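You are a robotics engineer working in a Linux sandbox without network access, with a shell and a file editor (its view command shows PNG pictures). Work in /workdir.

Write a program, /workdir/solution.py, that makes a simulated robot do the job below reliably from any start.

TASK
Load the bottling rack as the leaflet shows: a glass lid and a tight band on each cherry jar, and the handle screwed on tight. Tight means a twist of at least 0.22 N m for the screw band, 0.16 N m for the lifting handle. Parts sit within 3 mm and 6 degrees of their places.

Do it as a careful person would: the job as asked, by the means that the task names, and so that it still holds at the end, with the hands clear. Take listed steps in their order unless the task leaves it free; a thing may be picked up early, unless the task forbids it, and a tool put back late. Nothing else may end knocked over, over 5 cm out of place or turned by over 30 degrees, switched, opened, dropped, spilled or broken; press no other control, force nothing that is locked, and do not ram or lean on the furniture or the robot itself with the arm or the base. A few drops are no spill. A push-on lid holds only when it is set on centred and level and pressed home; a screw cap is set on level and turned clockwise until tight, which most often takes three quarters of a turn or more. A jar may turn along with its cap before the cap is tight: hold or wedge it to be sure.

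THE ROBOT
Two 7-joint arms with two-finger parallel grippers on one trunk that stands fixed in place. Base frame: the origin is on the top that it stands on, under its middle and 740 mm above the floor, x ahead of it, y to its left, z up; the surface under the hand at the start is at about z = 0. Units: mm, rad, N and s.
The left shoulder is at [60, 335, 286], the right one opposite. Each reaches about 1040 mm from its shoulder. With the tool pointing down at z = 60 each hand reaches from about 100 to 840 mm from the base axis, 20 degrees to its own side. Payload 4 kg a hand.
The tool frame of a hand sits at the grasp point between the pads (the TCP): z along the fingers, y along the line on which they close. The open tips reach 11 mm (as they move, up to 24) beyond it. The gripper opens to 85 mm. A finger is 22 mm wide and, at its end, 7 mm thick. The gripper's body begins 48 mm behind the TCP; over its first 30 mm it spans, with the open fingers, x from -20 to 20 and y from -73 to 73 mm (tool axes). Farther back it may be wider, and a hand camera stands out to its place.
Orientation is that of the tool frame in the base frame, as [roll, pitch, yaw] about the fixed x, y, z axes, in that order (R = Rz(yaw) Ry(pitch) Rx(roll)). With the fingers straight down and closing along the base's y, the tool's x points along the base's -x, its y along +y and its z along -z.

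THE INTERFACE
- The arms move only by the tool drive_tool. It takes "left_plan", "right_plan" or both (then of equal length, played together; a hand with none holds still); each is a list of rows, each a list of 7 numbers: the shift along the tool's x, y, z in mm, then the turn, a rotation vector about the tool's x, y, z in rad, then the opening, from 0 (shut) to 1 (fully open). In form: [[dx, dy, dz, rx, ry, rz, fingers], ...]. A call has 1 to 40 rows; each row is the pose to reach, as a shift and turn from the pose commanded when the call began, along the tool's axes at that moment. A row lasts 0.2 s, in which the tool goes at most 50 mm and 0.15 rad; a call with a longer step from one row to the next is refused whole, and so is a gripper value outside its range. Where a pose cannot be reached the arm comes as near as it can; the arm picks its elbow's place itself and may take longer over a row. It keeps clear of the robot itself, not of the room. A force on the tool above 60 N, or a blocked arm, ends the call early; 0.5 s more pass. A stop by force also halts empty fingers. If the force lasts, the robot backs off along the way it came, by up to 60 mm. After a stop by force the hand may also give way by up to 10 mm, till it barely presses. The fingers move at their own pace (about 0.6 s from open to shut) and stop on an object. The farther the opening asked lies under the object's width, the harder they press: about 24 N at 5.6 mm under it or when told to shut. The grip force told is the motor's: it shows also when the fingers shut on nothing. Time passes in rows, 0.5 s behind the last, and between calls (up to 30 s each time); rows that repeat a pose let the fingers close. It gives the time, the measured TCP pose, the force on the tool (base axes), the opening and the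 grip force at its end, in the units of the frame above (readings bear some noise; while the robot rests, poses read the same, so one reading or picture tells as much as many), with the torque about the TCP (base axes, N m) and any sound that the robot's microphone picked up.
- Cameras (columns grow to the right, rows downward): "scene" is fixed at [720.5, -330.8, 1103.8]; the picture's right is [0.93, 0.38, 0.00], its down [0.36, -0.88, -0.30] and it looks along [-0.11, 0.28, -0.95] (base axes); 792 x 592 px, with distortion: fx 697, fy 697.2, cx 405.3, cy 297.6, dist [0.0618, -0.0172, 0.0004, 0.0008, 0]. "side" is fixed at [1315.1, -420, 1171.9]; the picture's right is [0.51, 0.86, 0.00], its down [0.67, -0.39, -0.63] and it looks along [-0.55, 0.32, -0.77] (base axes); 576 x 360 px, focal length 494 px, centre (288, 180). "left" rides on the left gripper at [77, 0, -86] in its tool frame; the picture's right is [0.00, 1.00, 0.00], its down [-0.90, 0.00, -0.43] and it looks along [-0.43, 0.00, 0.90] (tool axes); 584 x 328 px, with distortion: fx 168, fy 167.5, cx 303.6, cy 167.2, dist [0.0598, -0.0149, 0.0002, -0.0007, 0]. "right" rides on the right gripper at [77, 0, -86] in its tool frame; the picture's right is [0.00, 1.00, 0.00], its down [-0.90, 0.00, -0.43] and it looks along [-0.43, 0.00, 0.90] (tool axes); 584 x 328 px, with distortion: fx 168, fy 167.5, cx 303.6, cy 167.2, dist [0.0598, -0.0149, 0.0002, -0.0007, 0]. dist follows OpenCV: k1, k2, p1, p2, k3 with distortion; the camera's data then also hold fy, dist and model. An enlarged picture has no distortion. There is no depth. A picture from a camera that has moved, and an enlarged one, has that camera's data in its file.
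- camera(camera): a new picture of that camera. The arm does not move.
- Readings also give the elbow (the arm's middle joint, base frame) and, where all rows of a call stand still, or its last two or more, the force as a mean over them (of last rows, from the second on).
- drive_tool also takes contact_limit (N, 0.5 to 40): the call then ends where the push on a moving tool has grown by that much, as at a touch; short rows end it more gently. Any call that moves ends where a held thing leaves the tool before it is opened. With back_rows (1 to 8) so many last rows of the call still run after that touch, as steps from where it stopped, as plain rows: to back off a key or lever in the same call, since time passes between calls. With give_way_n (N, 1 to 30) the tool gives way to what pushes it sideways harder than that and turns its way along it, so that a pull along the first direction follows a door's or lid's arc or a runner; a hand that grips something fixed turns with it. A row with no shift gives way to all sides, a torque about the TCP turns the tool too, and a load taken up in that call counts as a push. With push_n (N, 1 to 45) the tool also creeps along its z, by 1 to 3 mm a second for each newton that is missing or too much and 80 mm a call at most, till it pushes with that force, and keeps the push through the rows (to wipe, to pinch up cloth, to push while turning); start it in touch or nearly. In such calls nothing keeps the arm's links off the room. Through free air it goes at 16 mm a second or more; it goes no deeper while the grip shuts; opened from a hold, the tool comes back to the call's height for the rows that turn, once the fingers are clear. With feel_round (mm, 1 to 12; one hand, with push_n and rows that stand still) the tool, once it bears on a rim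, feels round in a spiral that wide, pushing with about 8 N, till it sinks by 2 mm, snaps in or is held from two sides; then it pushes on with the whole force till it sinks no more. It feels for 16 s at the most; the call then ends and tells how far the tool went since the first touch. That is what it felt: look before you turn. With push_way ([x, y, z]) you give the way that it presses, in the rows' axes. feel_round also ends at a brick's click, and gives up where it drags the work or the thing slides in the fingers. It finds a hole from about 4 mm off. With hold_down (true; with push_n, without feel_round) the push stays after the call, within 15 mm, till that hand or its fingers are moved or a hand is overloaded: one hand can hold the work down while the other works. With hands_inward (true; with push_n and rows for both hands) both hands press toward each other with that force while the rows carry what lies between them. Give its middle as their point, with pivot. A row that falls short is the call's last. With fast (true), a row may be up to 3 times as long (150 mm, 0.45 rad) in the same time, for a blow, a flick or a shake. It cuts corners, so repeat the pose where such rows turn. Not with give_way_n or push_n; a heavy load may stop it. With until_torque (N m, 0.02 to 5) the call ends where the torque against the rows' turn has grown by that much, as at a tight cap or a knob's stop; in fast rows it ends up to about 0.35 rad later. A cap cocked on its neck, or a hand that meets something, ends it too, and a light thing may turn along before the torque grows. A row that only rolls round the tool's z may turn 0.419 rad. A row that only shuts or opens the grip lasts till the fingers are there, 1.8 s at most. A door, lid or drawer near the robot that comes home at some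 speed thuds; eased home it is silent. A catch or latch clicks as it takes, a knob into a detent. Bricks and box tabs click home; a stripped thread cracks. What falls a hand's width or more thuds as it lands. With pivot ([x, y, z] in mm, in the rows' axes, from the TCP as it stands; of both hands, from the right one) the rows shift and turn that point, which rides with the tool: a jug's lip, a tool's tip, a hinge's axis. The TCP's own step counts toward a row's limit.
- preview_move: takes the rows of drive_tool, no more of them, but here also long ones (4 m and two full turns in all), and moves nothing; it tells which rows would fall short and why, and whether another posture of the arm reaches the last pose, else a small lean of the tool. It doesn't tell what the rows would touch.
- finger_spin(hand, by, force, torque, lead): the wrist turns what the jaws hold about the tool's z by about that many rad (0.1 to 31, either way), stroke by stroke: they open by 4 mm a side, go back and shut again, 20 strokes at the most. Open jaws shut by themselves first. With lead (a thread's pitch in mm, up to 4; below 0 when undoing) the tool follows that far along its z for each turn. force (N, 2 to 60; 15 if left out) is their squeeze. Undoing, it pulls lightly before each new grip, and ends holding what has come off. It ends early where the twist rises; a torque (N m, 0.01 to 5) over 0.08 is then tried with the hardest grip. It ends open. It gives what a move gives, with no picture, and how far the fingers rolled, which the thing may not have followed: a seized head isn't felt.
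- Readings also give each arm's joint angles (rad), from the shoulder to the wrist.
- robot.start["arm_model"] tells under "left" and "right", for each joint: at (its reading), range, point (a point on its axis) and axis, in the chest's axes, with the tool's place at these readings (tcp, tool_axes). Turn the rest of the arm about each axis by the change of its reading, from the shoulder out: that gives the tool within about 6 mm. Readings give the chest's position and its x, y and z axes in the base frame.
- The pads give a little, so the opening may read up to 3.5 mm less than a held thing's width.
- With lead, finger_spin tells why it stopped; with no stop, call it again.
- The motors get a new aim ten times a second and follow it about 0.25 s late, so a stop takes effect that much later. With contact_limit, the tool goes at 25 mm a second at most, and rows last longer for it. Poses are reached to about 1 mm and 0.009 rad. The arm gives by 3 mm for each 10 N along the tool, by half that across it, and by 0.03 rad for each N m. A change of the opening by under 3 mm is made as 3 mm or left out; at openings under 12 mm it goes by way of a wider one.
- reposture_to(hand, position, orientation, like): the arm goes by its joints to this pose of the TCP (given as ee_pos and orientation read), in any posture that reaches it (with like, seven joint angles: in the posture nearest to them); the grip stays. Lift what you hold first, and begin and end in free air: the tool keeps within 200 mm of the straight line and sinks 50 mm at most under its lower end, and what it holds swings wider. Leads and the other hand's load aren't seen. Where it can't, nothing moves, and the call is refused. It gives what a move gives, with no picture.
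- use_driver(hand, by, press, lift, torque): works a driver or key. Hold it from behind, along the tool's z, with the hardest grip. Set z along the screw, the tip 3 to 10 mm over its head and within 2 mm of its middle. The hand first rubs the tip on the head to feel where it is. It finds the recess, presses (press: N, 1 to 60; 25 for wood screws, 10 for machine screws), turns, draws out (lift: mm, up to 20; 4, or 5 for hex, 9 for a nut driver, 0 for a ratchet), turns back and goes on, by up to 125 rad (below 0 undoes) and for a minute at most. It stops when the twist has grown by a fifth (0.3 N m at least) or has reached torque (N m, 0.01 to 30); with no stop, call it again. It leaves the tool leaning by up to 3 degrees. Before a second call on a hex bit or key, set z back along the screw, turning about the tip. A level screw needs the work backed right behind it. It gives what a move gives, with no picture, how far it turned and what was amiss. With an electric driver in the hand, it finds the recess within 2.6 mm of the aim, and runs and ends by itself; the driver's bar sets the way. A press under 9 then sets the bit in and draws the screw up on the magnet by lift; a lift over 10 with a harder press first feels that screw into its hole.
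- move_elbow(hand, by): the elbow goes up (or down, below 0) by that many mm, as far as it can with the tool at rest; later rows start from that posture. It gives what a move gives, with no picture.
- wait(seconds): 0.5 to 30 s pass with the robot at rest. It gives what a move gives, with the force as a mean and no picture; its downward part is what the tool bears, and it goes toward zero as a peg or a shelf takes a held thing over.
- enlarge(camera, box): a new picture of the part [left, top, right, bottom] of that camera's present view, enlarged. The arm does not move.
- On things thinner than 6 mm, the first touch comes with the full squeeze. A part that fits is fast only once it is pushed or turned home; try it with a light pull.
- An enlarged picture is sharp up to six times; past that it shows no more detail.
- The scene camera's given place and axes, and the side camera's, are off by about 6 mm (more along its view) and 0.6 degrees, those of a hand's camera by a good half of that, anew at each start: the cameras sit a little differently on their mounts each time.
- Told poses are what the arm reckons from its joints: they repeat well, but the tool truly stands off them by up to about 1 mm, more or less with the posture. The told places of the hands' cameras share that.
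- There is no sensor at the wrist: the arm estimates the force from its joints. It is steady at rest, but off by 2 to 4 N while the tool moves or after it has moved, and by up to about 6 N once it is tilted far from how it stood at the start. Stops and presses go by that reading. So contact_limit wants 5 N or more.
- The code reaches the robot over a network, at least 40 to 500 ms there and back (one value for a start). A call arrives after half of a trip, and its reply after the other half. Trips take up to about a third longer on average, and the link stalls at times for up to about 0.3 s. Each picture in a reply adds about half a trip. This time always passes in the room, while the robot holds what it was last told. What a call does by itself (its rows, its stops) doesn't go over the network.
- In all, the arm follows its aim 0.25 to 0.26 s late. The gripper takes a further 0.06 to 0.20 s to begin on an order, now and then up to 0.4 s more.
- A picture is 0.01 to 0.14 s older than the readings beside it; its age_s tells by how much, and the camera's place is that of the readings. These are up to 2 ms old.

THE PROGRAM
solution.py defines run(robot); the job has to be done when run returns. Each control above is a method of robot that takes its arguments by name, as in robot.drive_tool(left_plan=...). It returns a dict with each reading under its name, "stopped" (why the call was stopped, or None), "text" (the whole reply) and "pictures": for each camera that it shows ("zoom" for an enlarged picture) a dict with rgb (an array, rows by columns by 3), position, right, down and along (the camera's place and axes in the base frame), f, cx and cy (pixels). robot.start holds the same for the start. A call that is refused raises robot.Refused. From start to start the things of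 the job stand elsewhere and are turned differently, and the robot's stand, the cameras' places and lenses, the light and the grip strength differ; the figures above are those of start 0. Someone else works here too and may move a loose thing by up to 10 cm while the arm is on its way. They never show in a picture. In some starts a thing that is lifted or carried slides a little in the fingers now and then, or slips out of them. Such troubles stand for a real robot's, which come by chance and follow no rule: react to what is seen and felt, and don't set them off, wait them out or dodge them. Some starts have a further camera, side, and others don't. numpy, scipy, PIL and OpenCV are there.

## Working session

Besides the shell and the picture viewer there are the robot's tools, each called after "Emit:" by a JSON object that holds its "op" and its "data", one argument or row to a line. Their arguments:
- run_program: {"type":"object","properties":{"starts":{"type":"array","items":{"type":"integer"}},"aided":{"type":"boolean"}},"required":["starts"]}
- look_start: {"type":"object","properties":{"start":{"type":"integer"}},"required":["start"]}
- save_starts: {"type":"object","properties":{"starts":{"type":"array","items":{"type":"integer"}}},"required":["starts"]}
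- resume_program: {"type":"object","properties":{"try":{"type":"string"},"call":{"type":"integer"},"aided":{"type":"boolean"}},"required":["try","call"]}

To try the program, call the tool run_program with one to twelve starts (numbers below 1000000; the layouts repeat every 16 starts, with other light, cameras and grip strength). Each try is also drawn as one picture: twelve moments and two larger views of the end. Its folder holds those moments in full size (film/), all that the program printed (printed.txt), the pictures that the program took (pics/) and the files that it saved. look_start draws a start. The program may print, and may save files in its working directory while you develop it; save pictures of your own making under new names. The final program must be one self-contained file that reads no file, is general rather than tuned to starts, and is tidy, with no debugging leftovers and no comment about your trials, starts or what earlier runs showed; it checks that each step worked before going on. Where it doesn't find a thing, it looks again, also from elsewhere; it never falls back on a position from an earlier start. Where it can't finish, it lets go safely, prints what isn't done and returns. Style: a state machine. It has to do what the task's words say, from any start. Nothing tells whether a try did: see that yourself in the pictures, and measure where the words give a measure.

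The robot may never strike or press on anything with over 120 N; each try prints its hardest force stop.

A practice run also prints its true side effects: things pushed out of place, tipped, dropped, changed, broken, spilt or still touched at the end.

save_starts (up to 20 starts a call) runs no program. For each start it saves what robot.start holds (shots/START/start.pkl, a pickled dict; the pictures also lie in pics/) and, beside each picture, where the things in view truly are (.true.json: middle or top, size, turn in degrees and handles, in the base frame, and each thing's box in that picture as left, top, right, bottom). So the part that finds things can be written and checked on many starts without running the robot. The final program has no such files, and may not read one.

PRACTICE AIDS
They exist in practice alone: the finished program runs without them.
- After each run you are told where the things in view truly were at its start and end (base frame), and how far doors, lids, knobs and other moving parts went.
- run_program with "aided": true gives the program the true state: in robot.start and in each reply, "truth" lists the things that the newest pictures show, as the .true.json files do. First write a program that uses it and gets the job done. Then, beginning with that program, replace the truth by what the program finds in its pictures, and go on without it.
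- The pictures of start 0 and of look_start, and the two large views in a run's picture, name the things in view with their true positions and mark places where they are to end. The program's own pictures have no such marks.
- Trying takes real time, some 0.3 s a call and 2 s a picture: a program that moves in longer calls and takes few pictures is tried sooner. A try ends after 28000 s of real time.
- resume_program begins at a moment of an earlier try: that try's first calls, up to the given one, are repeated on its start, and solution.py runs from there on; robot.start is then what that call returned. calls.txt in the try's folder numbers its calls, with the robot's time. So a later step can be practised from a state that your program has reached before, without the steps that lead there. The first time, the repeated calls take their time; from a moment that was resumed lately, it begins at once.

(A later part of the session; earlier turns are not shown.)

```bash
cd /workdir; cat src/b_find.py
```

```text
# ------------------------------------------------------------------------------- finding things

PROPPED = {JAR: (0.17, 0.35), LID: (0.2, 0.4, 0.6), BAND: (0.2, 0.4), RACK: (0.07,)}
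LEVEL = (6, 6, 0.01, 0.0001, 0.0001, 0.2)   # the freedom of a thing that lies flat,
SEATED = (2, 2, 1, 0.02, 0.02, 0.05)        # of one that sits on the rack,
LOOSE = (4, 4, 0.5, 0.1, 0.1, 0.2)          # of one that may lean
FREE = (4, 4, 6, 0.15, 0.15, 0.2)           # and of one that may lie anyhow
SCATTER = {JAR: 35, LID: 35, BAND: 35, HANDLE: 70}  # how far round a clue a part is looked for

# The least scores of a thing: where it is expected, anywhere on the table, and in any attitude.
SURE = {JAR: 0.6, LID: 0.35, BAND: 0.9, HANDLE: 0.62, RACK: 1.0, BOARD: 0.5, LEAFLET: 0.45}
SURE_ANYWHERE = {**SURE, HANDLE: 0.75}
SURE_ANYHOW = {JAR: 0.52, LID: 0.7, BAND: 0.75, HANDLE: 0.62}


def middle(kind, pose):
    return carried(pose, (0, 0, kind.height / 2))


def extent(thing):
    """The radius of the view that a thing needs."""
    return max(thing.kind.radius, thing.kind.height / 2) + (75 if thing.load else 25)


def level_frame(kind, pose):
    """Level axes through a thing's middle, in its own frame."""
    return inv(pose) @ shift(*middle(kind, pose))


def lies_square(pose):
    return abs(wrapped(tilt(pose), np.pi)) < 0.01


def turned_like(kind, pose, model):
    """Of the poses in which a thing looks the same, the one that is nearest to a model."""
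    angle = heading(inv(pose) @ model)
    return pose @ turn(z=angle - (0 if kind.round else wrapped(angle, TAU / kind.sides)))


def grid(reach, step):
    """Level shifts within a square."""
    row = step * np.arange(-(reach // step), reach // step + 1)
    return corners(row, row, (0,))


@lru_cache(None)
def underside(kind):
    """Points on which a thing may rest."""
    return {JAR: np.r_[GLASS, hexagon(25, 0), ring(21.5, 72)], HANDLE: np.r_[BAR, SOCKET],
            LID: lathed((8, 0), (16.5, 0), (21.5, 6), (21.5, 14)), BAND: SKIRT,
            RACK: corners((-70, 70), (-70, 70), (0,))}[kind]


def grounded(kind, pose):
    """A pose moved so that the thing rests on level ground with its middle over the origin."""
    return shift(*-middle(kind, pose)[:2], -carried(pose, underside(kind))[:, 2].min()) @ pose


@lru_cache(None)
def stances(kind):
    """The poses in which a thing may stand on level ground or lean on the board's edge."""
    rolls = {JAR: np.arange(-4, 4) * TAU / 24, HANDLE: np.arange(-9, 9) * TAU / 36,
             RACK: np.arange(-4, 5) * 0.06}.get(kind, (0,))
    leans = [np.zeros(3)] + [way for angle in PROPPED.get(kind, ())
                             for way in ring(angle, 0, max(int(30 * angle) + 1, 6))]
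    poses = [turn(*way) @ turn(z=roll) for way in leans for roll in rolls]
    return [grounded(kind, pose) for pose in poses + [FLIP] * kind.round]


@lru_cache(None)
def attitudes(kind):
    """Poses that cover all the ways in which a part may lie, with its middle at the origin."""
    step, rolls = {JAR: (np.pi / 12, 4), HANDLE: (np.pi / 18, 6)}.get(kind, (np.pi / 18, 1))
    return [turn(z=way) @ turn(x=angle) @ turn(z=roll) @ shift(z=-kind.height / 2)
            for angle in np.arange(0, np.pi + 0.01 if kind.round else 2, step)
            for way in np.linspace(0, TAU, int(TAU * abs(np.sin(angle)) / step) + 2)[1:]
            for roll in np.arange(rolls) * TAU / 12]


def best_of(findings, count=None):
    """The best of pairs of a score and a pose, or a list of so many best ones."""
    ranked = sorted(findings, key=lambda finding: -finding[0])
    return ranked[:count] if count else ranked[0] if ranked else (0.0, None)


def find_leaflet(picture):
    """The leaflet is the largest patch of print in a levelled picture."""
    front, guesses = np.cross(PAGE[1] - PAGE[0], LEAFLET_SLOPE), []
    for row, column in peaks(blurred(print_density(picture.rgb), 40), 1, 10):
        spot = picture.point(complex(column, row), LEAFLET.height / 2)
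        for angle in np.arange(0, TAU, 0.06):
            pose = shift(*spot[:2]) @ turn(z=angle) @ shift(y=-PAGE[:, 1].mean())
            if (carried(inv(pose), picture.eye) - PAGE[0]) @ front > 0:
                guesses.append(slid_over(picture, Thing(LEAFLET, pose), grid(120, 6), 6))
    return best_of([fitted([picture], Thing(LEAFLET, pose), LEVEL, shift(), 12)
                    for _, pose in best_of(guesses, 6)])


def find_board(picture):
    """The board is less yellow than what lies round it in a levelled picture."""
    grey = replace(picture, rgb=greyness(picture.rgb))
    small, findings = grey.reduced(2), []
    for pose in likenesses(small, BOARD, [turn(z=a) for a in np.arange(0, np.pi, 0.03)], 20):
        lines = carried(pose, dashes(rectangle(BOARD_HALF, BOARD.height), 8))
        across = 10 * np.cross(lines[:, 1] - lines[:, 0], UP)
        inner, outer = lines[:, 0] - across, lines[:, 0] + across
        shown = small.shows(inner) & small.shows(outer)
        inner, outer = (sampled(small.rgb, small.pixels(side))[0, :, 0] for side in (inner, outer))
        steps = np.clip((inner / (outer + 1) - 1) / 0.17, 0, 1)
        findings.append((steps @ shown / np.sqrt(len(lines) * max(shown.sum(), 1)), pose))
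    return best_of([(score, fitted([grey], Thing(BOARD, pose), LEVEL, shift(), 8)[1])
                    for score, pose in best_of(findings, 1)])


def find_in_hand(picture, kind, tool, hold):
    """The match and pose of a held thing, which may have slid, swung or rolled between the pads."""
    pads, expected = tool @ shift(z=finger_reach(kind.width) - 8), tool @ inv(hold)
    grip = carried(inv(expected), pads[:3, 3])

    def discounted(score, pose):
        slide = carried(pose, grip) - pads[:3, 3]
        unlikely = (0.03 * norm(slide[:2]) + 0.01 * abs(slide[2]) + 0.03 * max(slide[2], 0)
                    + 0.7 * tilt(inv(expected) @ pose))
        return score / (1 + unlikely), pose

    creeps = corners(np.arange(-3, 3.1, 0.6), (0,), (0,)) @ tool[:3, :3].T
    sags = np.arange(-1.5, max(kind.sag + 4, 14), 0.75)
    creeps = (creeps - np.outer(sags, UP)[:, None]).reshape(-1, 3)
    slides = corners(np.arange(-9, 9.1, 0.9), (0,), np.arange(-3, sags[-1], 1.2)) @ tool[:3, :3].T
    starts = {JAR: [expected, expected @ turn(z=TAU / 6)],
              HANDLE: [pads @ turn(x=roll) @ inv(pads) @ expected
                       for roll in np.arange(-6, 7) * 0.035]}
    guesses = []
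    for start in starts.get(kind, [expected]):
        guesses += [slid_over(picture, Thing(kind, start), part, 0.4)
                    for part in np.array_split(creeps, len(sags) // 5)]
        guesses += [slid_over(picture, Thing(kind, pads @ turn(y=swing) @ inv(pads) @ start),
                              slides, 0.5) for swing in np.arange(-0.45, 0.46, 0.03)]
    spread = (0.7, 0.3, 0.5, 0.03 if kind is HANDLE else 0.005, 0.015, 0.01)
    return best_of([discounted(*fitted([picture], Thing(kind, pose), spread, inv(pose) @ pads, 0.6))
                    for _, pose in best_of([discounted(*guess) for guess in guesses], 6)])


def wrong_side(picture, kind, pose):
    """How much speaks against the side that a lid shows: its seal looks paler through the glass."""
    if kind is not LID:
        return 0.0
    colours = [sampled(picture.rgb, picture.pixels(carried(pose, ring(radius, 7.5, 24))))[0] + 1
               for radius in (19.2, 8)]
    seal, glass = (np.median(np.log(colour[:, 0] / colour[:, 2])) for colour in colours)
    return np.clip((seal - glass - 0.7) * np.sign(carried(inv(pose), picture.eye)[2]), 0, 0.4)


def tumbled(first, second, kind, point, shifts, blur):
    """Likely poses of a part that lies anyhow, at one of the shifts from a point."""
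    guesses = []
    for score, pose in best_of([slid_over(first, Thing(kind, shift(*point) @ way), shifts, blur)
                                for way in attitudes(kind)], 60):
        ray = middle(kind, pose) - first.eye
        depths = np.outer(np.arange(-36, 37, 3), ray / norm(ray))[:, None] + grid(2, 2)
        more, pose = slid_over(second, Thing(kind, pose), depths.reshape(-1, 3), blur)
        guesses.append((score + more, pose))
    return [pose for _, pose in best_of(guesses, 14)]


class Finder:
    """Finds things that rest on the table, the board or the rack."""

    def __init__(self, world):
        self.world = world

    def doubt(self, kind, pose):
        """How much speaks against a thing resting in a pose: it sinks in, floats or would tip."""
        world, points = self.world, carried(pose, underside(kind))
        if TOPPLED < tilt(pose) < np.pi - TOPPLED or (
                kind is not RACK and world.rack and world.inside_rack(points).max() > 0):
            return 0.05
        sunk = (world.ground(points, -4) - points[:, 2]).max()
        afloat = (points[:, 2] - world.ground(points, 4)).min()
        doubt = 0.02 * np.clip(max(sunk, afloat) - 1.5, 0, 10)
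        if lies_square(pose):
            return doubt
        straddles = world.ground(points, 4).max() > world.ground(points, -4).min()
        return doubt + (0.03 if straddles else 0.2)

    def score(self, pictures, thing):
        """How much speaks for a thing in its pose."""
        sightings = [Sighting(picture, thing) for picture in pictures]
        return np.mean([sighting.match() + sighting.closure()
                        - wrong_side(sighting.picture, thing.kind, thing.pose)
                        for sighting in sightings]) - self.doubt(thing.kind, thing.pose)

    def levels(self, point, reach, square):
        """The heights of the ground on which a thing near a point may rest."""
        inside = self.world.inside_board(point)
        if not square:
            return [0.0] if inside < 45 else [BOARD.height]
        return [0.0] * int(inside < reach - 8) + [BOARD.height] * int(inside > -reach - 8)

    def near(self, picture, guess, reach):
        """The score and pose of the likeliest thing of a guess's kind within reach of it."""
        kind, point = guess.kind, middle(guess.kind, guess.pose)
        picture = picture.round_about(point, extent(guess) + reach)
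        at_edge = abs(self.world.inside_board(point)) < kind.radius + reach + 10
        pixel, shifts, lying, propped = picture.pixels(point), grid(reach, 2.0), [], []
        for stance in stances(kind):
            square = lies_square(stance)
            for level in self.levels(point, reach, square) if square or at_edge else ():
                spot = picture.point(pixel, level + middle(kind, stance)[2])
                pose = upright((*spot[:2], level), heading(guess.pose)) @ stance
                score, pose = slid_over(picture, replace(guess, pose=pose), shifts, 1.2)
                (lying if square else propped).append((score - self.doubt(kind, pose) / 2, pose))
        loose = best_of(lying, 2) + best_of(propped, 5) + [slid_over(picture, guess, shifts, 1.2)]
        findings = [fitted([picture], replace(guess, pose=pose), spread, level_frame(kind, pose), 2)
                    for guesses, spread in ((best_of(lying, 4), LEVEL), (loose, LOOSE))
                    for _, pose in guesses]
        _, pose = best_of([(match - self.doubt(kind, pose) - wrong_side(picture, kind, pose), pose)
                           for match, pose in findings])
        return self.score([picture], replace(guess, pose=pose)), pose

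    def anyhow(self, pictures, kind, point, reach):
        """The score and pose of a part not yet known that lies anyhow near a point in two views."""
        world, things = self.world, self.world.things()
        known = [middle(kind, thing.pose) for thing in things if thing.kind is kind]
        screened = [picture.behind(things) for picture in pictures]
        standing = Thing(kind, shift(*point[:2], point[2] - kind.height / 2))
        guesses = [self.near(picture, standing, 20)[1] for picture in screened]
        guesses += [world.seat(place, kind.home) for place in world.places_for(kind)
                    if apart(world.seat(place, 0), standing.pose) < 2 * reach]
        for first, second in itertools.permutations(pictures):
            shifts = grid(reach, max(reach / 20, 2.5))
            for other in (other for other in known if abs(other[2] - point[2]) < 40):
                taken = first.point(first.pixels(other), point[2])
                shifts = shifts[norm(point + shifts - taken, axis=1) > 20]
            if len(shifts):
                guesses += tumbled(first, second, kind, point, shifts, max(reach / 28, 1.8))

        def is_new(pose):
            return all(norm(middle(kind, pose) - other) > 0.6 * kind.height for other in known)

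        def best(poses):
            return best_of([(self.score(screened, Thing(kind, pose)), pose)
                            for pose in poses if is_new(pose)])

        score, free = best(fitted(screened, Thing(kind, pose), FREE, level_frame(kind, pose), 4)[1]
                           for pose in guesses)
        if free is None:
            return score, free
        return best([free] + [self.near(picture, Thing(kind, free), 6)[1] for picture in screened])

    def fallen(self, pictures, kind, point):
        """The score and pose of a lost part near a clue; a doubtful find is looked at again."""
        score, pose = self.anyhow(pictures, kind, point, SCATTER[kind])
        if 0.65 < score / SURE_ANYHOW[kind] < 1.4:
            return best_of([(score, pose), self.anyhow(pictures, kind, middle(kind, pose), 20)])
        return score, pose

    def rack(self, picture):
        """The score and pose of the rack in a levelled picture; it keeps its front."""
        known, findings = self.world.rack, []
        turns = [turn(z=angle) for angle in np.arange(0, np.pi, 0.12)]
        guesses = [shift(z=BOARD.height) @ pose @ turn(z=quarter) for quarter in (0, np.pi / 2)
                   for pose in likenesses(picture.reduced(6).blanked(), RACK, turns, 2)]
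        for pose in guesses + ([known.pose] if known else []):
            if known and np.cos(heading(pose) - heading(known.pose)) < 0:
                pose = pose @ turn(z=np.pi)
            findings.append(self.near(picture, Thing(RACK, pose, self.world.load()), 12))
        return best_of(findings)

    def rack_and_mount(self, pictures, rack):
        """Fit the rack and a hand camera's mount to several pictures; gives the worst match.

        The fit starts from the shifts of both that best explain where each picture shows it."""
        world, mount = self.world, pictures[0].mount
        findings = [self.near(picture, rack, 22) for picture in pictures]
        leaning = not world.is_flat(best_of(findings)[1])
        rack.pose = world.settled(best_of(findings)[1], leaning)
        slopes = [np.c_[np.eye(3, 2), -picture.carrier[:3, :3]] for picture in pictures]
        offsets = [(pose - rack.pose)[:3, 3] for _, pose in findings]
        shifts = np.linalg.lstsq(np.vstack([*slopes, 0.2 * np.eye(5)[2:]]),
                                 np.r_[np.ravel(offsets), 0, 0, 0], rcond=None)[0]
        rack.pose, mount.pose = shift(*shifts[:2]) @ rack.pose, shift(*shifts[2:]) @ mount.pose
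        tool_axes = inv(mount.pose) @ shift(*mount.pose[:3, 3])
        freedoms = [Freedom(mount, (4, 4, 5, 0.005, 0.005, 0.0004), tool_axes),
                    Freedom(rack, (10, 10, 0.01, 0.05, 0.05, 0.1) if leaning else LEVEL)]
        for reach in (12, 3, 2):
            rack.pose = world.settled(rack.pose, leaning)
            sightings = [Sighting(picture, rack) for picture in pictures]
            adjust(sightings, freedoms, reach)
        return min(sighting.match() for sighting in sightings)

    def seated(self, picture, kind, place):
        """The score and pose of a part that may sit at a place of the rack."""
        world = self.world
        home = Thing(kind, world.seat(place, kind.home))
        picture = picture.round_about(middle(kind, home.pose), extent(home))
        picture = picture.behind(world.fitted(but=place))
        rolls = {JAR: (0, TAU / 6), HANDLE: np.arange(-9, 9) * TAU / 36}.get(kind, (0,))
        guesses = [Thing(kind, home.pose @ turn(z=roll)) for roll in rolls]
        _, pose = best_of([slid_over(picture, guess, grid(3, 1), 0.8) for guess in guesses])
        match, pose = fitted([picture], Thing(kind, pose), SEATED, shift(), 1.5)
        return match + Sighting(picture, Thing(kind, pose)).closure(), pose

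    def is_open(self, picture, place):
        """Whether the cherries show in the mouth of the jar at a place."""
        world = self.world
        mouth = carried(world.seat(place, LID.home + 6), np.r_[ring(5, 0), ring(11, 0)])
        inside = carried(world.seat(place, JAR.home + 60), np.r_[ring(3, 0), ring(7, 0)])
        red = redness(sampled(picture.rgb, picture.pixels(inside))).mean()
        return picture.shows(mouth).mean() > 0.8 and red > 0.5

    def sightings(self, picture, kind, fallen=False):
        """Scores and poses of what looks like a part not yet known in a levelled picture."""
        world = self.world
        view = picture.behind(world.fitted() + world.loose)
        small = view.reduced(3).blanked()
        if kind is JAR:
            tops = peaks(blurred(redness(small.rgb), 7) - 0.1, 8, 10)
            poses = [shift(*small.point(complex(column, row), 50)[:2]) for row, column in tops]
        elif kind is HANDLE:
            poses = likenesses(small, kind, stances(kind), 40, sides=6)
        else:
            poses = likenesses(small, kind, [shift()], 16, sides=6)
        if fallen and kind.pitch:
            on_its_side = grounded(kind, turn(x=np.pi / 2))
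            poses += likenesses(small, kind, [turn(z=way) @ on_its_side
                                              for way in np.arange(0, TAU, 0.13)], 10, sides=6)
        return best_of([self.near(view, Thing(kind, shift(z=BOARD.height) @ pose), 10)
                        for pose in poses if world.is_in_range(pose[:3, 3])
                        and apart(pose, picture.pose) < 1.4 * picture.eye[2]
                        and (fallen or world.inside_rack(pose[:3, 3]) < -5)], 50)

    def add_parts(self, picture):
        """Add the parts that a levelled picture shows to the loose things, as far as they lack."""
        world = self.world
        for kind in (JAR, HANDLE, BAND, LID):
            for score, pose in self.sightings(picture, kind) if world.missing(kind) else ():
                if score > SURE_ANYWHERE[kind] and world.missing(kind) and all(
                        norm(middle(kind, pose) - middle(other.kind, other.pose)) > 25
                        for other in world.loose):
                    world.loose.append(Thing(kind, pose))
```

```bash
cd /workdir; cat src/a_base.py src/c_motion.py
```

```text
"""Loads the bottling rack: four jars, a glass lid and a tight band on each, then the handle.

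Lengths are in mm and angles in rad. A pose is a 4 x 4 matrix in the base frame. The frame of
a thing sits in the middle of its foot, with z up along its axis.
"""
import itertools
from collections import Counter
from copy import copy
from dataclasses import dataclass, field, replace
from enum import Enum, auto
from functools import cached_property, lru_cache, partial

import cv2
import numpy as np
from numpy.linalg import inv, norm
from scipy.spatial import ConvexHull
from scipy.spatial.transform import Rotation


class Setback(Exception):
    """A step did not go as planned."""


# ------------------------------------------------------------------------------- poses

TAU = 2 * np.pi
UP = np.array([0.0, 0.0, 1.0])
FLIP = np.diag([1.0, -1.0, -1.0, 1.0])


def shift(x=0.0, y=0.0, z=0.0):
    pose = np.eye(4)
    pose[:3, 3] = x, y, z
    return pose


def turn(x=0.0, y=0.0, z=0.0):
    """The pose of a rotation vector."""
    pose = np.eye(4)
    pose[:3, :3] = cv2.Rodrigues(np.array([x, y, z], float))[0]
    return pose


def rotation_vector(pose):
    return cv2.Rodrigues(np.ascontiguousarray(pose[:3, :3]))[0].ravel()


def carried(pose, points):
    """Points of the pose's frame, in the outer frame."""
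    return np.asarray(points, float) @ pose[:3, :3].T + pose[:3, 3]


def wrapped(angle, period=TAU):
    return (angle + period / 2) % period - period / 2


def lean(pose):
    """The rotation vector that tips the vertical into the line of the pose's z axis."""
    x, y, z = pose[:3, 2] * (1 if pose[2, 2] >= 0 else -1)
    side = np.hypot(x, y)
    return np.array([-y, x, 0.0]) * (np.arctan2(side, z) / side if side > 1e-9 else 1.0)


def tilt(pose):
    """The angle between the pose's z axis and the outer frame's."""
    return np.arccos(np.clip(pose[2, 2], -1, 1))


def heading(pose):
    """The compass direction of the pose's x axis, with its lean taken out."""
    x, y, _ = turn(*-lean(pose))[:3, :3] @ pose[:3, 0]
    return np.arctan2(y, x)


def upright(position, angle=0.0):
    return shift(*position) @ turn(z=angle)


def apart(a, b):
    """The level distance of two poses."""
    return norm(a[:2, 3] - b[:2, 3])


def ring(radius, z, count=16, start=0.0):
    angles = start + np.arange(count) * TAU / count
    return np.c_[radius * np.cos(angles), radius * np.sin(angles), np.full(count, float(z))]


def corners(x, y, z):
    return np.array(list(itertools.product(x, y, z)), float)


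def spread(items, cost, count, alike):
    """The cheapest items, no two of them alike."""
    chosen = []
    for item in sorted(items, key=cost):
        if len(chosen) < count and not any(alike(item, other) for other in chosen):
            chosen.append(item)
    return chosen


# ------------------------------------------------------------------------------- things

@dataclass(frozen=True)
class Kind:
    name: str
    radius: float      # of the footprint
    height: float
    width: float       # between the pads
    sides: int         # the number of headings from which it is grasped
    entry: float = 0   # height of its foot over the rack's foot where it first meets its seat,
    seat: float = 0    # where it is set on,
    home: float = 0    # and where it ends
    pitch: float = 0   # of its thread
    sag: float = 0     # how far it may slide down between the pads and still be held

    @property
    def round(self):
        return self.sides > 6

    @property
    def count(self):
        return len(POCKETS) if self in LAYERS else 1


JAR = Kind("jar", 29, 72, 50, 6, entry=24, seat=7, home=7, sag=26)
LID = Kind("lid", 21.5, 14, 43, 24, entry=79, seat=73, home=73)
BAND = Kind("band", 26, 21, 52, 24, entry=87, seat=76, home=68, pitch=5.0, sag=4)
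HANDLE = Kind("handle", 34, 120, 18, 2, entry=24, seat=17, home=12, pitch=1.25, sag=14)
RACK = Kind("rack", 106, 24, 8, 2)
BOARD = Kind("board", 398, 10, 0, 2)
LEAFLET = Kind("leaflet", 231, 265, 0, 1)

FLAT = np.radians(3.5)
TOPPLED = np.radians(40)
LAYERS = (JAR, LID, BAND)
PARTS = LAYERS + (HANDLE,)
POCKETS = ((43, 43), (-43, 43), (-43, -43), (43, -43))
STUD = len(POCKETS)
PLACES = POCKETS + ((0, 0),)
BOARD_HALF = np.array([370.0, 145.0])
RACK_FEET = corners((-70, 70), (-70, 70), (0,))
LEAFLET_HALF = np.array([210.0, 96.5])
LEAFLET_SLOPE = np.array([0.0, 153.0, LEAFLET.height])


@dataclass(eq=False)
class Thing:
    """A thing in a pose; its load are the things that ride on it, in its frame."""
    kind: Kind
    pose: np.ndarray
    load: tuple = None

    def solids(self):
        """Convex point sets that enclose the thing."""
        return [carried(self.pose, points) for points in outline(self.kind)]


@lru_cache(None)
def outline(kind):
    if kind is HANDLE:
        return [corners((-34, 34), (-9, 9), (102, 120)), np.r_[ring(9, 0), ring(9, 102)]]
    if kind is BOARD:
        return [corners(*np.outer(BOARD_HALF, (-1, 1)), (0, kind.height))]
    if kind is LEAFLET:
        length, depth = LEAFLET_HALF + 5
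        return [corners((-length, length), (share * LEAFLET_SLOPE[1] - depth, depth),
                        (0, kind.height * (share + 0.04))) for share in np.arange(0, 1, 0.04)]
    if kind is RACK:
        parts = [corners((-80, 80), (-80, 80), (0, 7)), ring(9, 12), ring(4, 24)]
        for x, y in POCKETS:
            rims = np.stack([ring(29.5, 23, 6), ring(33.5, 23, 6)], 1) + (x, y, 0)
            parts += [np.r_[rims[k - 1], rims[k]] for k in range(6)]
        return parts
    if kind is JAR:
        return [np.r_[ring(29, 0, 6), ring(29, 55, 6)], np.r_[ring(20, 55), ring(20, 72)]]
    return [np.r_[ring(kind.radius, 0), ring(kind.radius, kind.height)]]


@dataclass
class World:
    """What is believed to be where."""
    board: Thing = None
    leaflet: Thing = None
    rack: Thing = None
    loose: list = field(default_factory=list)
    stacks: list = field(default_factory=lambda: [[] for _ in PLACES])

    def seat(self, place, height):
        return self.rack.pose @ shift(*PLACES[place], height)

    def load(self):
        """The things that are on the rack, where they belong in its frame."""
        return tuple(Thing(kind, shift(*PLACES[place], kind.home))
                     for place, stack in enumerate(self.stacks) for kind in stack)

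    def fitted(self, but=None):
        """The things that are on the rack, but for those at one place."""
        return [Thing(kind, self.seat(place, kind.home))
                for place, stack in enumerate(self.stacks) if place != but for kind in stack]

    def fixtures(self):
        return [thing for thing in (self.board, self.leaflet, self.rack) if thing]

    def things(self):
        return self.fixtures() + self.loose + self.fitted()

    def missing(self, kind):
        """How many parts of a kind are neither on the rack nor known to lie about."""
        known = [thing.kind for thing in self.loose + list(self.load())].count(kind)
        return max(kind.count - known, 0)

    @property
    def lacks_parts(self):
        return any(map(self.missing, PARTS))

    def inside_board(self, points):
        """How far points lie inside the board's edge; below 0 outside."""
        return (BOARD_HALF - np.abs(carried(inv(self.board.pose), points)[..., :2])).min(axis=-1)

    def inside_rack(self, points):
        return 80 - np.abs(carried(inv(self.rack.pose), points)[..., :2]).max(axis=-1)

    def is_in_range(self, point):
        """Whether a point lies near the board and ahead of the robot's trunk."""
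        return self.inside_board(point) > -300 and point[0] > 50

    def ground(self, points, margin=0.0):
        """The height of the table or the board, taken as wider by a margin."""
        return BOARD.height * (self.inside_board(points) > -margin)

    def is_flat(self, rack):
        """Whether a rack in a pose has all its feet on the board, or lies wholly beside it."""
        return tilt(rack) < np.radians(2) and (
            self.inside_board(carried(rack, RACK_FEET)).min() > 0
            or self.inside_board(carried(rack, RACK_FEET * 8 / 7)).max() < 0)

    def settled(self, rack, leaning):
        """The pose of a rack, brought down on the ground."""
        feet = carried(rack, RACK_FEET)
        if leaning:
            return shift(z=(self.ground(feet) - feet[:, 2]).max()) @ rack
        return upright((*rack[:2, 3], self.ground(rack[:3, 3])), heading(rack))

    def places_for(self, kind):
        """The places of the rack that are ready for a kind of part."""
        if kind is HANDLE:
            return [] if self.stacks[STUD] else [STUD]
        return [place for place in range(STUD) if len(self.stacks[place]) == LAYERS.index(kind)]

    def next_kind(self):
        """The kind of part that the leaflet asks for next."""
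        return next((kind for kind in PARTS if self.places_for(kind)), None)


# ------------------------------------------------------------------------------- free space

FULL_OPENING = 85.0


def finger_reach(width):
    """How far the finger tips stand out beyond the TCP at an opening."""
    return np.sqrt(57.15 ** 2 - (width / 2 - 5.7) ** 2) - 32.75


def hand_boxes(width):
    """Fingers, links and camera as boxes (x range, y range, z range) in the tool frame."""
    half, tip = width / 2, finger_reach(width)
    span = max(67, half + 32.5)
    fingers = [((-11, 11), (half, half + 7.5), (tip - 38, tip)),
               ((-11, 11), (half, half + 13.5), (tip - 42, tip - 7)),
               ((-14, 14), (half, half + 29), (tip - 60, tip - 40))]
    return fingers + [(x, (-y[1], -y[0]), z) for x, y, z in fingers] + [
        ((-20, 20), (-span, span), (-95, -40)), ((-56, -30), (-18, 18), (-123, -80)),
        ((62, 100), (-14, 14), (-120, -80)), ((38, 82), (-46, 46), (-190, -130))]


@lru_cache(None)
def hand_cloud(width):
    """Points on the hand's surface in the tool frame, densest at the finger tips."""
    clouds = [ring(39 if z > -150 else 48, z, 20) for z in range(-85, -360, -22)]
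    for box in hand_boxes(width):
        spacing = 5 if box[2][1] > 0 else 12 if box[2][0] > -130 else 30
        points = corners(*(np.linspace(a, b, int((b - a) / spacing) + 2) for a, b in box))
        clouds.append(points[(points[:, :, None] == np.array(box)).any(axis=(1, 2))])
    return np.concatenate(clouds)


@lru_cache(None)
def thing_cloud(kind):
    """Points on the outside of a thing, in its frame."""
    points = np.concatenate(outline(kind))
    if kind is RACK:
        edge = np.linspace(-80, 80, 17)
        points = np.r_[corners(edge, (-80, 80), (0,)), corners((-80, 80), edge, (0,))]
    return np.r_[points, ring(min(kind.radius, kind.width / 2), 0)]


class Terrain:
    """The height of whatever stands at each place of the table."""
    CELL = 2.0
    ORIGIN = np.array([-250.0, -850.0])
    SHAPE = (700, 850)
    TRUNK = ((0, 0, 55), (60, 330, 55), (60, -330, 55))

    def __init__(self, things):
        grid = np.zeros(self.SHAPE, np.float32)
        solids = [solid for thing in things for solid in thing.solids()]
        solids += [ring(radius, 330) + (x, y, 0) for x, y, radius in self.TRUNK]
        for solid in sorted(solids, key=lambda points: points[:, 2].max()):
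            cells = np.rint((solid[:, :2] - self.ORIGIN) / self.CELL).astype(np.int32)
            cv2.fillConvexPoly(grid, cv2.convexHull(cells[:, ::-1].copy()), solid[:, 2].max())
        self.grids = {0: grid}

    def gap(self, points, margin):
        """The least height of points (..., n, 3) over all that stands within the margin."""
        if margin not in self.grids:
            size = 2 * int(margin / self.CELL) + 1
            disc = cv2.getStructuringElement(cv2.MORPH_ELLIPSE, (size, size))
            self.grids[margin] = cv2.dilate(self.grids[0], disc)
        cells = np.rint((points[..., :2] - self.ORIGIN) / self.CELL).astype(int)
        cells = np.clip(cells, 0, np.array(self.SHAPE) - 1)
        return (points[..., 2] - self.grids[margin][cells[..., 0], cells[..., 1]]).min(axis=-1)

    def height(self, point, margin):
        """The height of the tallest thing within the margin of a point."""
        return point[2] - self.gap(point[None], margin)

    def crowding(self, cloud, poses):
        """A cost for how close the cloud comes to the things; infinite where it meets one."""
        points = np.concatenate([carried(pose, cloud) for pose in poses])
        for margin, cost in ((14, 0.0), (8, 0.5), (4, 2.0), (0, 5.0)):
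            if self.gap(points, margin) > 1:
                return cost
        return np.inf

    def routes(self, arm, cloud, start, goal, roll, gap, step, floor):
        """Paths from start to goal over or round the things: a low one, and one farther out."""
        a, b = start[:3, 3], goal[:3, 3]
        length = apart(start, goal)
        leans = lean(start), lean(goal)
        count = int(max(length / step, (abs(roll) + norm(leans[1] - leans[0])) / 0.13)) + 2
        shares = np.linspace(0, 1, 2 * count + 1)
        turns = np.array([turn(*(leans[0] + share * (leans[1] - leans[0])))
                          @ turn(z=heading(start) + share * roll) @ FLIP for share in shares])
        clouds = cloud @ turns[:, :3, :3].transpose(0, 2, 1)
        aside = np.cross(UP, b - a) / max(length, 1)
        ways = []
        for bow in (0, -40, 40, -80, 80, -140, 140):
            if abs(bow) > 0.6 * length:
                continue
            points = a + np.outer(shares, b - a) + np.outer(bow * np.sin(np.pi * shares), aside)
            points[:, 2] = max(min(a[2], b[2]), floor)
            points[:, 2] += np.maximum(gap - self.gap(clouds + points[:, None], 14), 0)
            points[:, 2] = np.maximum(points[:, 2], arm.lowest(points, turns[:, :3, 2]))
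            points[[0, -1], 2] = np.maximum(points[[0, -1], 2], (a[2], b[2]))
            run = np.r_[0, np.cumsum(norm(np.diff(points[:, :2], axis=0), axis=1))]
            away = np.maximum(np.abs(run - run[:, None]) - 15, 0)
            z = (points[:, 2] - away).max(axis=1)
            points[:, 2] = np.minimum(np.maximum.accumulate(z),
                                      np.maximum.accumulate(z[::-1])[::-1])
            strides = norm(np.diff(np.r_[[a], points, [b]], axis=0), axis=1)
            heights = np.r_[points[:, 2], b[2]] - min(a[2], b[2])
            ways.append((strides @ (1 + heights / 40), points))
        lowest = min(ways, key=lambda way: way[0])[1]
        outer = max(ways, key=lambda way: norm((way[1][count] - arm.shoulder)[:2]))[1]
        for points in (lowest,) if outer is lowest else (lowest, outer):
            turns[:, :3, 3] = points
            yield [turns[0].copy(), *turns[::2].copy(), goal]


def in_steps(start, path, step, swing=0.14):
    """The path with poses put in between, so that no stride is longer than asked."""
    poses = []
    for a, b in zip([start, *path], path):
        stride, spin = b[:3, 3] - a[:3, 3], rotation_vector(inv(a) @ b)
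        count = int(max(norm(stride) / step, norm(spin) / swing)) + 1
        poses += [shift(*stride * k / count) @ a @ turn(*spin * k / count)
                  for k in range(1, count + 1)]
    return poses


def as_rows(start, poses, opening):
    """Rows for the tool drive; their rotation vectors run on smoothly past half a turn."""
    rows, last = [], np.zeros(3)
    for move in inv(start) @ np.array(poses):
        spin = rotation_vector(move)
        last = min(spin, spin * (1 - TAU / max(norm(spin), 1e-9)) if spin.any() else spin,
                   key=lambda option: norm(option - last))
        rows.append([float(value) for value in (*move[:3, 3], *last, opening)])
    return rows


# ------------------------------------------------------------------------------- arms

class Link:
    """Calls the robot and keeps its newest readings."""

    def __init__(self, robot):
        self.robot = robot
        self.readings = dict(robot.start)

    def call(self, name, **arguments):
        try:
            reply = getattr(self.robot, name)(**arguments)
        except self.robot.Refused as refusal:
            raise Setback(f"{name} was refused: {refusal}") from refusal
        self.readings.update(reply)
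        return reply


class Arm:
    """One arm with its hand: its kinematics and its basic moves."""
    REST = np.array([-0.6, 0.03, 0.0, 1.66, 0.0, 1.45, 0.0])
    WRIST = 309.5

    def __init__(self, link, side):
        self.link, self.side = link, side
        start = link.robot.start
        model = {key: np.array(value) for key, value in start["arm_model"][side].items()}
        self.chest = shift(*start["chest position"])
        self.chest[:3, :3] = np.array(start["chest axes"]).T
        self.tool = shift(*model["tcp"])
        self.tool[:3, :3] = model["tool_axes"].T
        self.zero, self.limits = model["at"], model["range"]
        self.axes, self.pivots = model["axis"], model["point"]
        self.cross = np.array([np.cross(np.eye(3), axis) for axis in self.axes])
        self.shoulder = carried(self.chest, self.pivots[1])
        self.roll_sign = np.sign(self.axes[6] @ self.tool[:3, 2])
        self.rest = self.forward(self.REST)[0]
        self.resting = False
        self.opening = min(self.width / FULL_OPENING, 1.0)

    def reading(self, name):
        return np.array(self.link.readings[f"{self.side}_{name}"], float)

    @property
    def pose(self):
        pose = shift(*self.reading("ee_pos"))
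        pose[:3, :3] = Rotation.from_euler("xyz", self.reading("orientation")).as_matrix()
        return pose

    @property
    def joints(self):
        return self.reading("joint angles")

    @property
    def width(self):
        return float(self.reading("grip_width"))

    @property
    def twist(self):
        """The torque against a clockwise turn of the tool, in N m."""
        return -self.reading("ft_torque") @ self.pose[:3, 2]

    @property
    def cramped(self):
        """Whether the elbow has swung far round or the wrist is near to flipping over."""
        joints = self.joints
        return not self.resting and (abs(joints[4]) > 1.3 or joints[5] < 0.35)

    def forward(self, joints):
        """The tool's pose, and each joint's axis and pivot."""
        angles = (joints - self.zero)[:, None, None]
        links = np.tile(np.eye(4), (7, 1, 1))
        links[:, :3, :3] += np.sin(angles) * self.cross
        links[:, :3, :3] += (1 - np.cos(angles)) * (self.cross @ self.cross)
        links[:, :3, 3] = self.pivots - np.einsum("kij,kj->ki", links[:, :3, :3], self.pivots)
        frames = np.array(list(itertools.accumulate([self.chest, *links], np.matmul))[1:])
        axes = np.einsum("kij,kj->ki", frames[:, :3, :3], self.axes)
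        pivots = np.einsum("kij,kj->ki", frames[:, :3, :3], self.pivots) + frames[:, :3, 3]
        return frames[-1] @ self.tool, axes, pivots

    def solids(self):
        """Convex point sets that enclose the arm with its hand."""
        pivots = self.forward(self.joints)[2]
        spine = [(*self.shoulder[:2], 0), *pivots[[1, 3, 5]], carried(self.pose, (0, 0, -30))]
        ball = np.r_[ring(72, 0, 8), ring(42, 58, 4), ring(42, -58, 4)]
        return [np.r_[ball + a, ball + b] for a, b in zip(spine, spine[1:])]

    def follow(self, joints, path):
        """The joint angles after a path, or None if it leads to a limit or a bad posture."""
        for goal in in_steps(self.forward(joints)[0], path, 50):
            before = joints
            for _ in range(8):
                pose, axes, pivots = self.forward(joints)
                error = np.r_[(goal[:3, 3] - pose[:3, 3]) / 1000,
                              0.3 * rotation_vector(goal[:3, :3] @ pose[:3, :3].T)]
                if norm(error) < 1e-3:
                    break
                slope = np.r_[np.cross(axes, pose[:3, 3] - pivots).T / 1000, 0.3 * axes.T]
                joints = joints + slope.T @ np.linalg.solve(
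                    slope @ slope.T + 1e-4 * np.eye(6), error)
            else:
                return None
            room = np.minimum(joints - self.limits[:, 0], self.limits[:, 1] - joints)
            if (room.min() < 0.1 or joints[1] < -0.3 or pivots[3, 2] < 330
                    or np.abs(joints - before).max() > 0.6):
                return None
        return joints

    def strain(self, *poses):
        """A cost for poses near the ends of the arm's reach; infinite beyond them."""
        spans = [norm(carried(pose, (0, 0, -self.WRIST)) - self.shoulder) for pose in poses]
        if max(spans) > 718 or min(spans) < 282:
            return np.inf
        return (max(0, max(spans) - 660) / 40) ** 2 + (max(0, 400 - min(spans)) / 60) ** 2

    def lowest(self, points, axes):
        """The least heights of the TCP over points at which the wrist clears the shoulder."""
        level = norm((points - self.WRIST * axes - self.shoulder)[:, :2], axis=1)
        rise = np.sqrt(np.maximum(295 ** 2 - level ** 2, 0))
        return np.where(rise > 0, self.shoulder[2] + rise + self.WRIST * axes[:, 2], 0)

    def roll_between(self, joints, start, goal):
        """The change of heading from start to goal that keeps the last joint in its range."""
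        bearings = [np.arctan2(*(pose[:2, 3] - self.shoulder[:2])[::-1]) for pose in (start, goal)]
        swing = wrapped(bearings[1] - bearings[0])
        wound = -self.roll_sign * joints[6]
        return wrapped(wound + heading(goal) - heading(start) - swing) - wound + swing

    def can_follow(self, path):
        """Whether the robot itself finds the whole path in reach."""
        poses = in_steps(self.pose, path, 60, 0.4)
        picks = np.unique(np.linspace(0, len(poses) - 1, 40).round().astype(int))
        rows = as_rows(self.pose, [poses[k] for k in picks], self.opening)
        reply = self.link.call("preview_move", **{f"{self.side}_plan": rows})
        return "fall short" not in reply["text"]

    def drive(self, rows, **options):
        """Play rows; gives the reason if they were stopped."""
        self.resting = False
        return self.link.call("drive_tool", **{f"{self.side}_plan": rows}, **options)["stopped"]

    def move(self, path, step=45, opening=None):
        """Go along a path through free air."""
        if opening is not None:
            self.opening = min(opening / FULL_OPENING, 1.0)
        poses = in_steps(self.pose, path, step) + [path[-1]]
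        while poses:
            rows = as_rows(self.pose, poses[:40], self.opening)
            rows = list(itertools.takewhile(lambda r: norm(r[3:6]) < 2.95, rows))
            stopped = self.drive(rows)
            if stopped:
                raise Setback(f"the {self.side} arm was stopped: {stopped}")
            if norm(self.pose[:3, 3] - poses[len(rows) - 1][:3, 3]) > 10:
                raise Setback(f"the {self.side} arm fell short")
            del poses[:len(rows)]

    def feel_to(self, goal, limit):
        """Go slowly toward a pose till a touch; gives the distance that is left."""
        poses = in_steps(self.pose, [goal], max(4, norm(goal[:3, 3] - self.pose[:3, 3]) / 35))
        stopped = self.drive(as_rows(self.pose, poses, self.opening), contact_limit=limit)
        if stopped and "as much as was asked" not in stopped:
            raise Setback(f"the {self.side} arm was stopped: {stopped}")
        return norm(goal[:3, 3] - self.pose[:3, 3])

    def grip(self, width):
        """Open the fingers to a width, or shut them."""
        self.opening = min(width / FULL_OPENING, 1.0)
        self.drive([[0.0] * 6 + [self.opening]] * 2)

    def roll(self, angle, lead=0.0, rate=0.4, **options):
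        """Roll about the tool's z, clockwise for a tool that points down, following a thread.

        Gives the angle that the tool rolled and the reason if it was stopped."""
        count = int(abs(angle) / rate) + 1
        before, joint = self.pose, self.joints[6]
        stopped = self.drive([[0.0, 0.0, float(part * lead / TAU), 0.0, 0.0, float(part),
                               self.opening] for part in np.linspace(0, angle, count + 1)[1:]],
                             **options)
        guess = (self.joints[6] - joint) * self.roll_sign * 1.2
        return guess + wrapped(heading(before) - heading(self.pose) - guess), stopped

    def room_to_roll(self, sense):
        """The angle that the tool can roll from here in the sense +1 or -1."""
        joints, pose, angle = self.joints, self.pose, 0.0
        while angle < TAU:
            joints = self.follow(joints, [pose @ turn(z=sense * (angle + 0.2))])
            if joints is None or abs(joints[6]) > 2.8 and joints[6] * sense * self.roll_sign > 0:
                break
            angle += 0.2
        return angle

    def come_to_rest(self):
        """Go by the joints to the rest posture, unless the arm is near it; only from high up."""
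        if np.abs(self.joints - self.REST).max() > 0.4 or apart(self.pose, self.rest) > 30:
            angles = Rotation.from_matrix(self.rest[:3, :3]).as_euler("xyz")
            self.link.call("reposture_to", hand=self.side, position=self.rest[:3, 3].tolist(),
                           orientation=angles.tolist(), like=self.REST.tolist())
        self.resting = True
```

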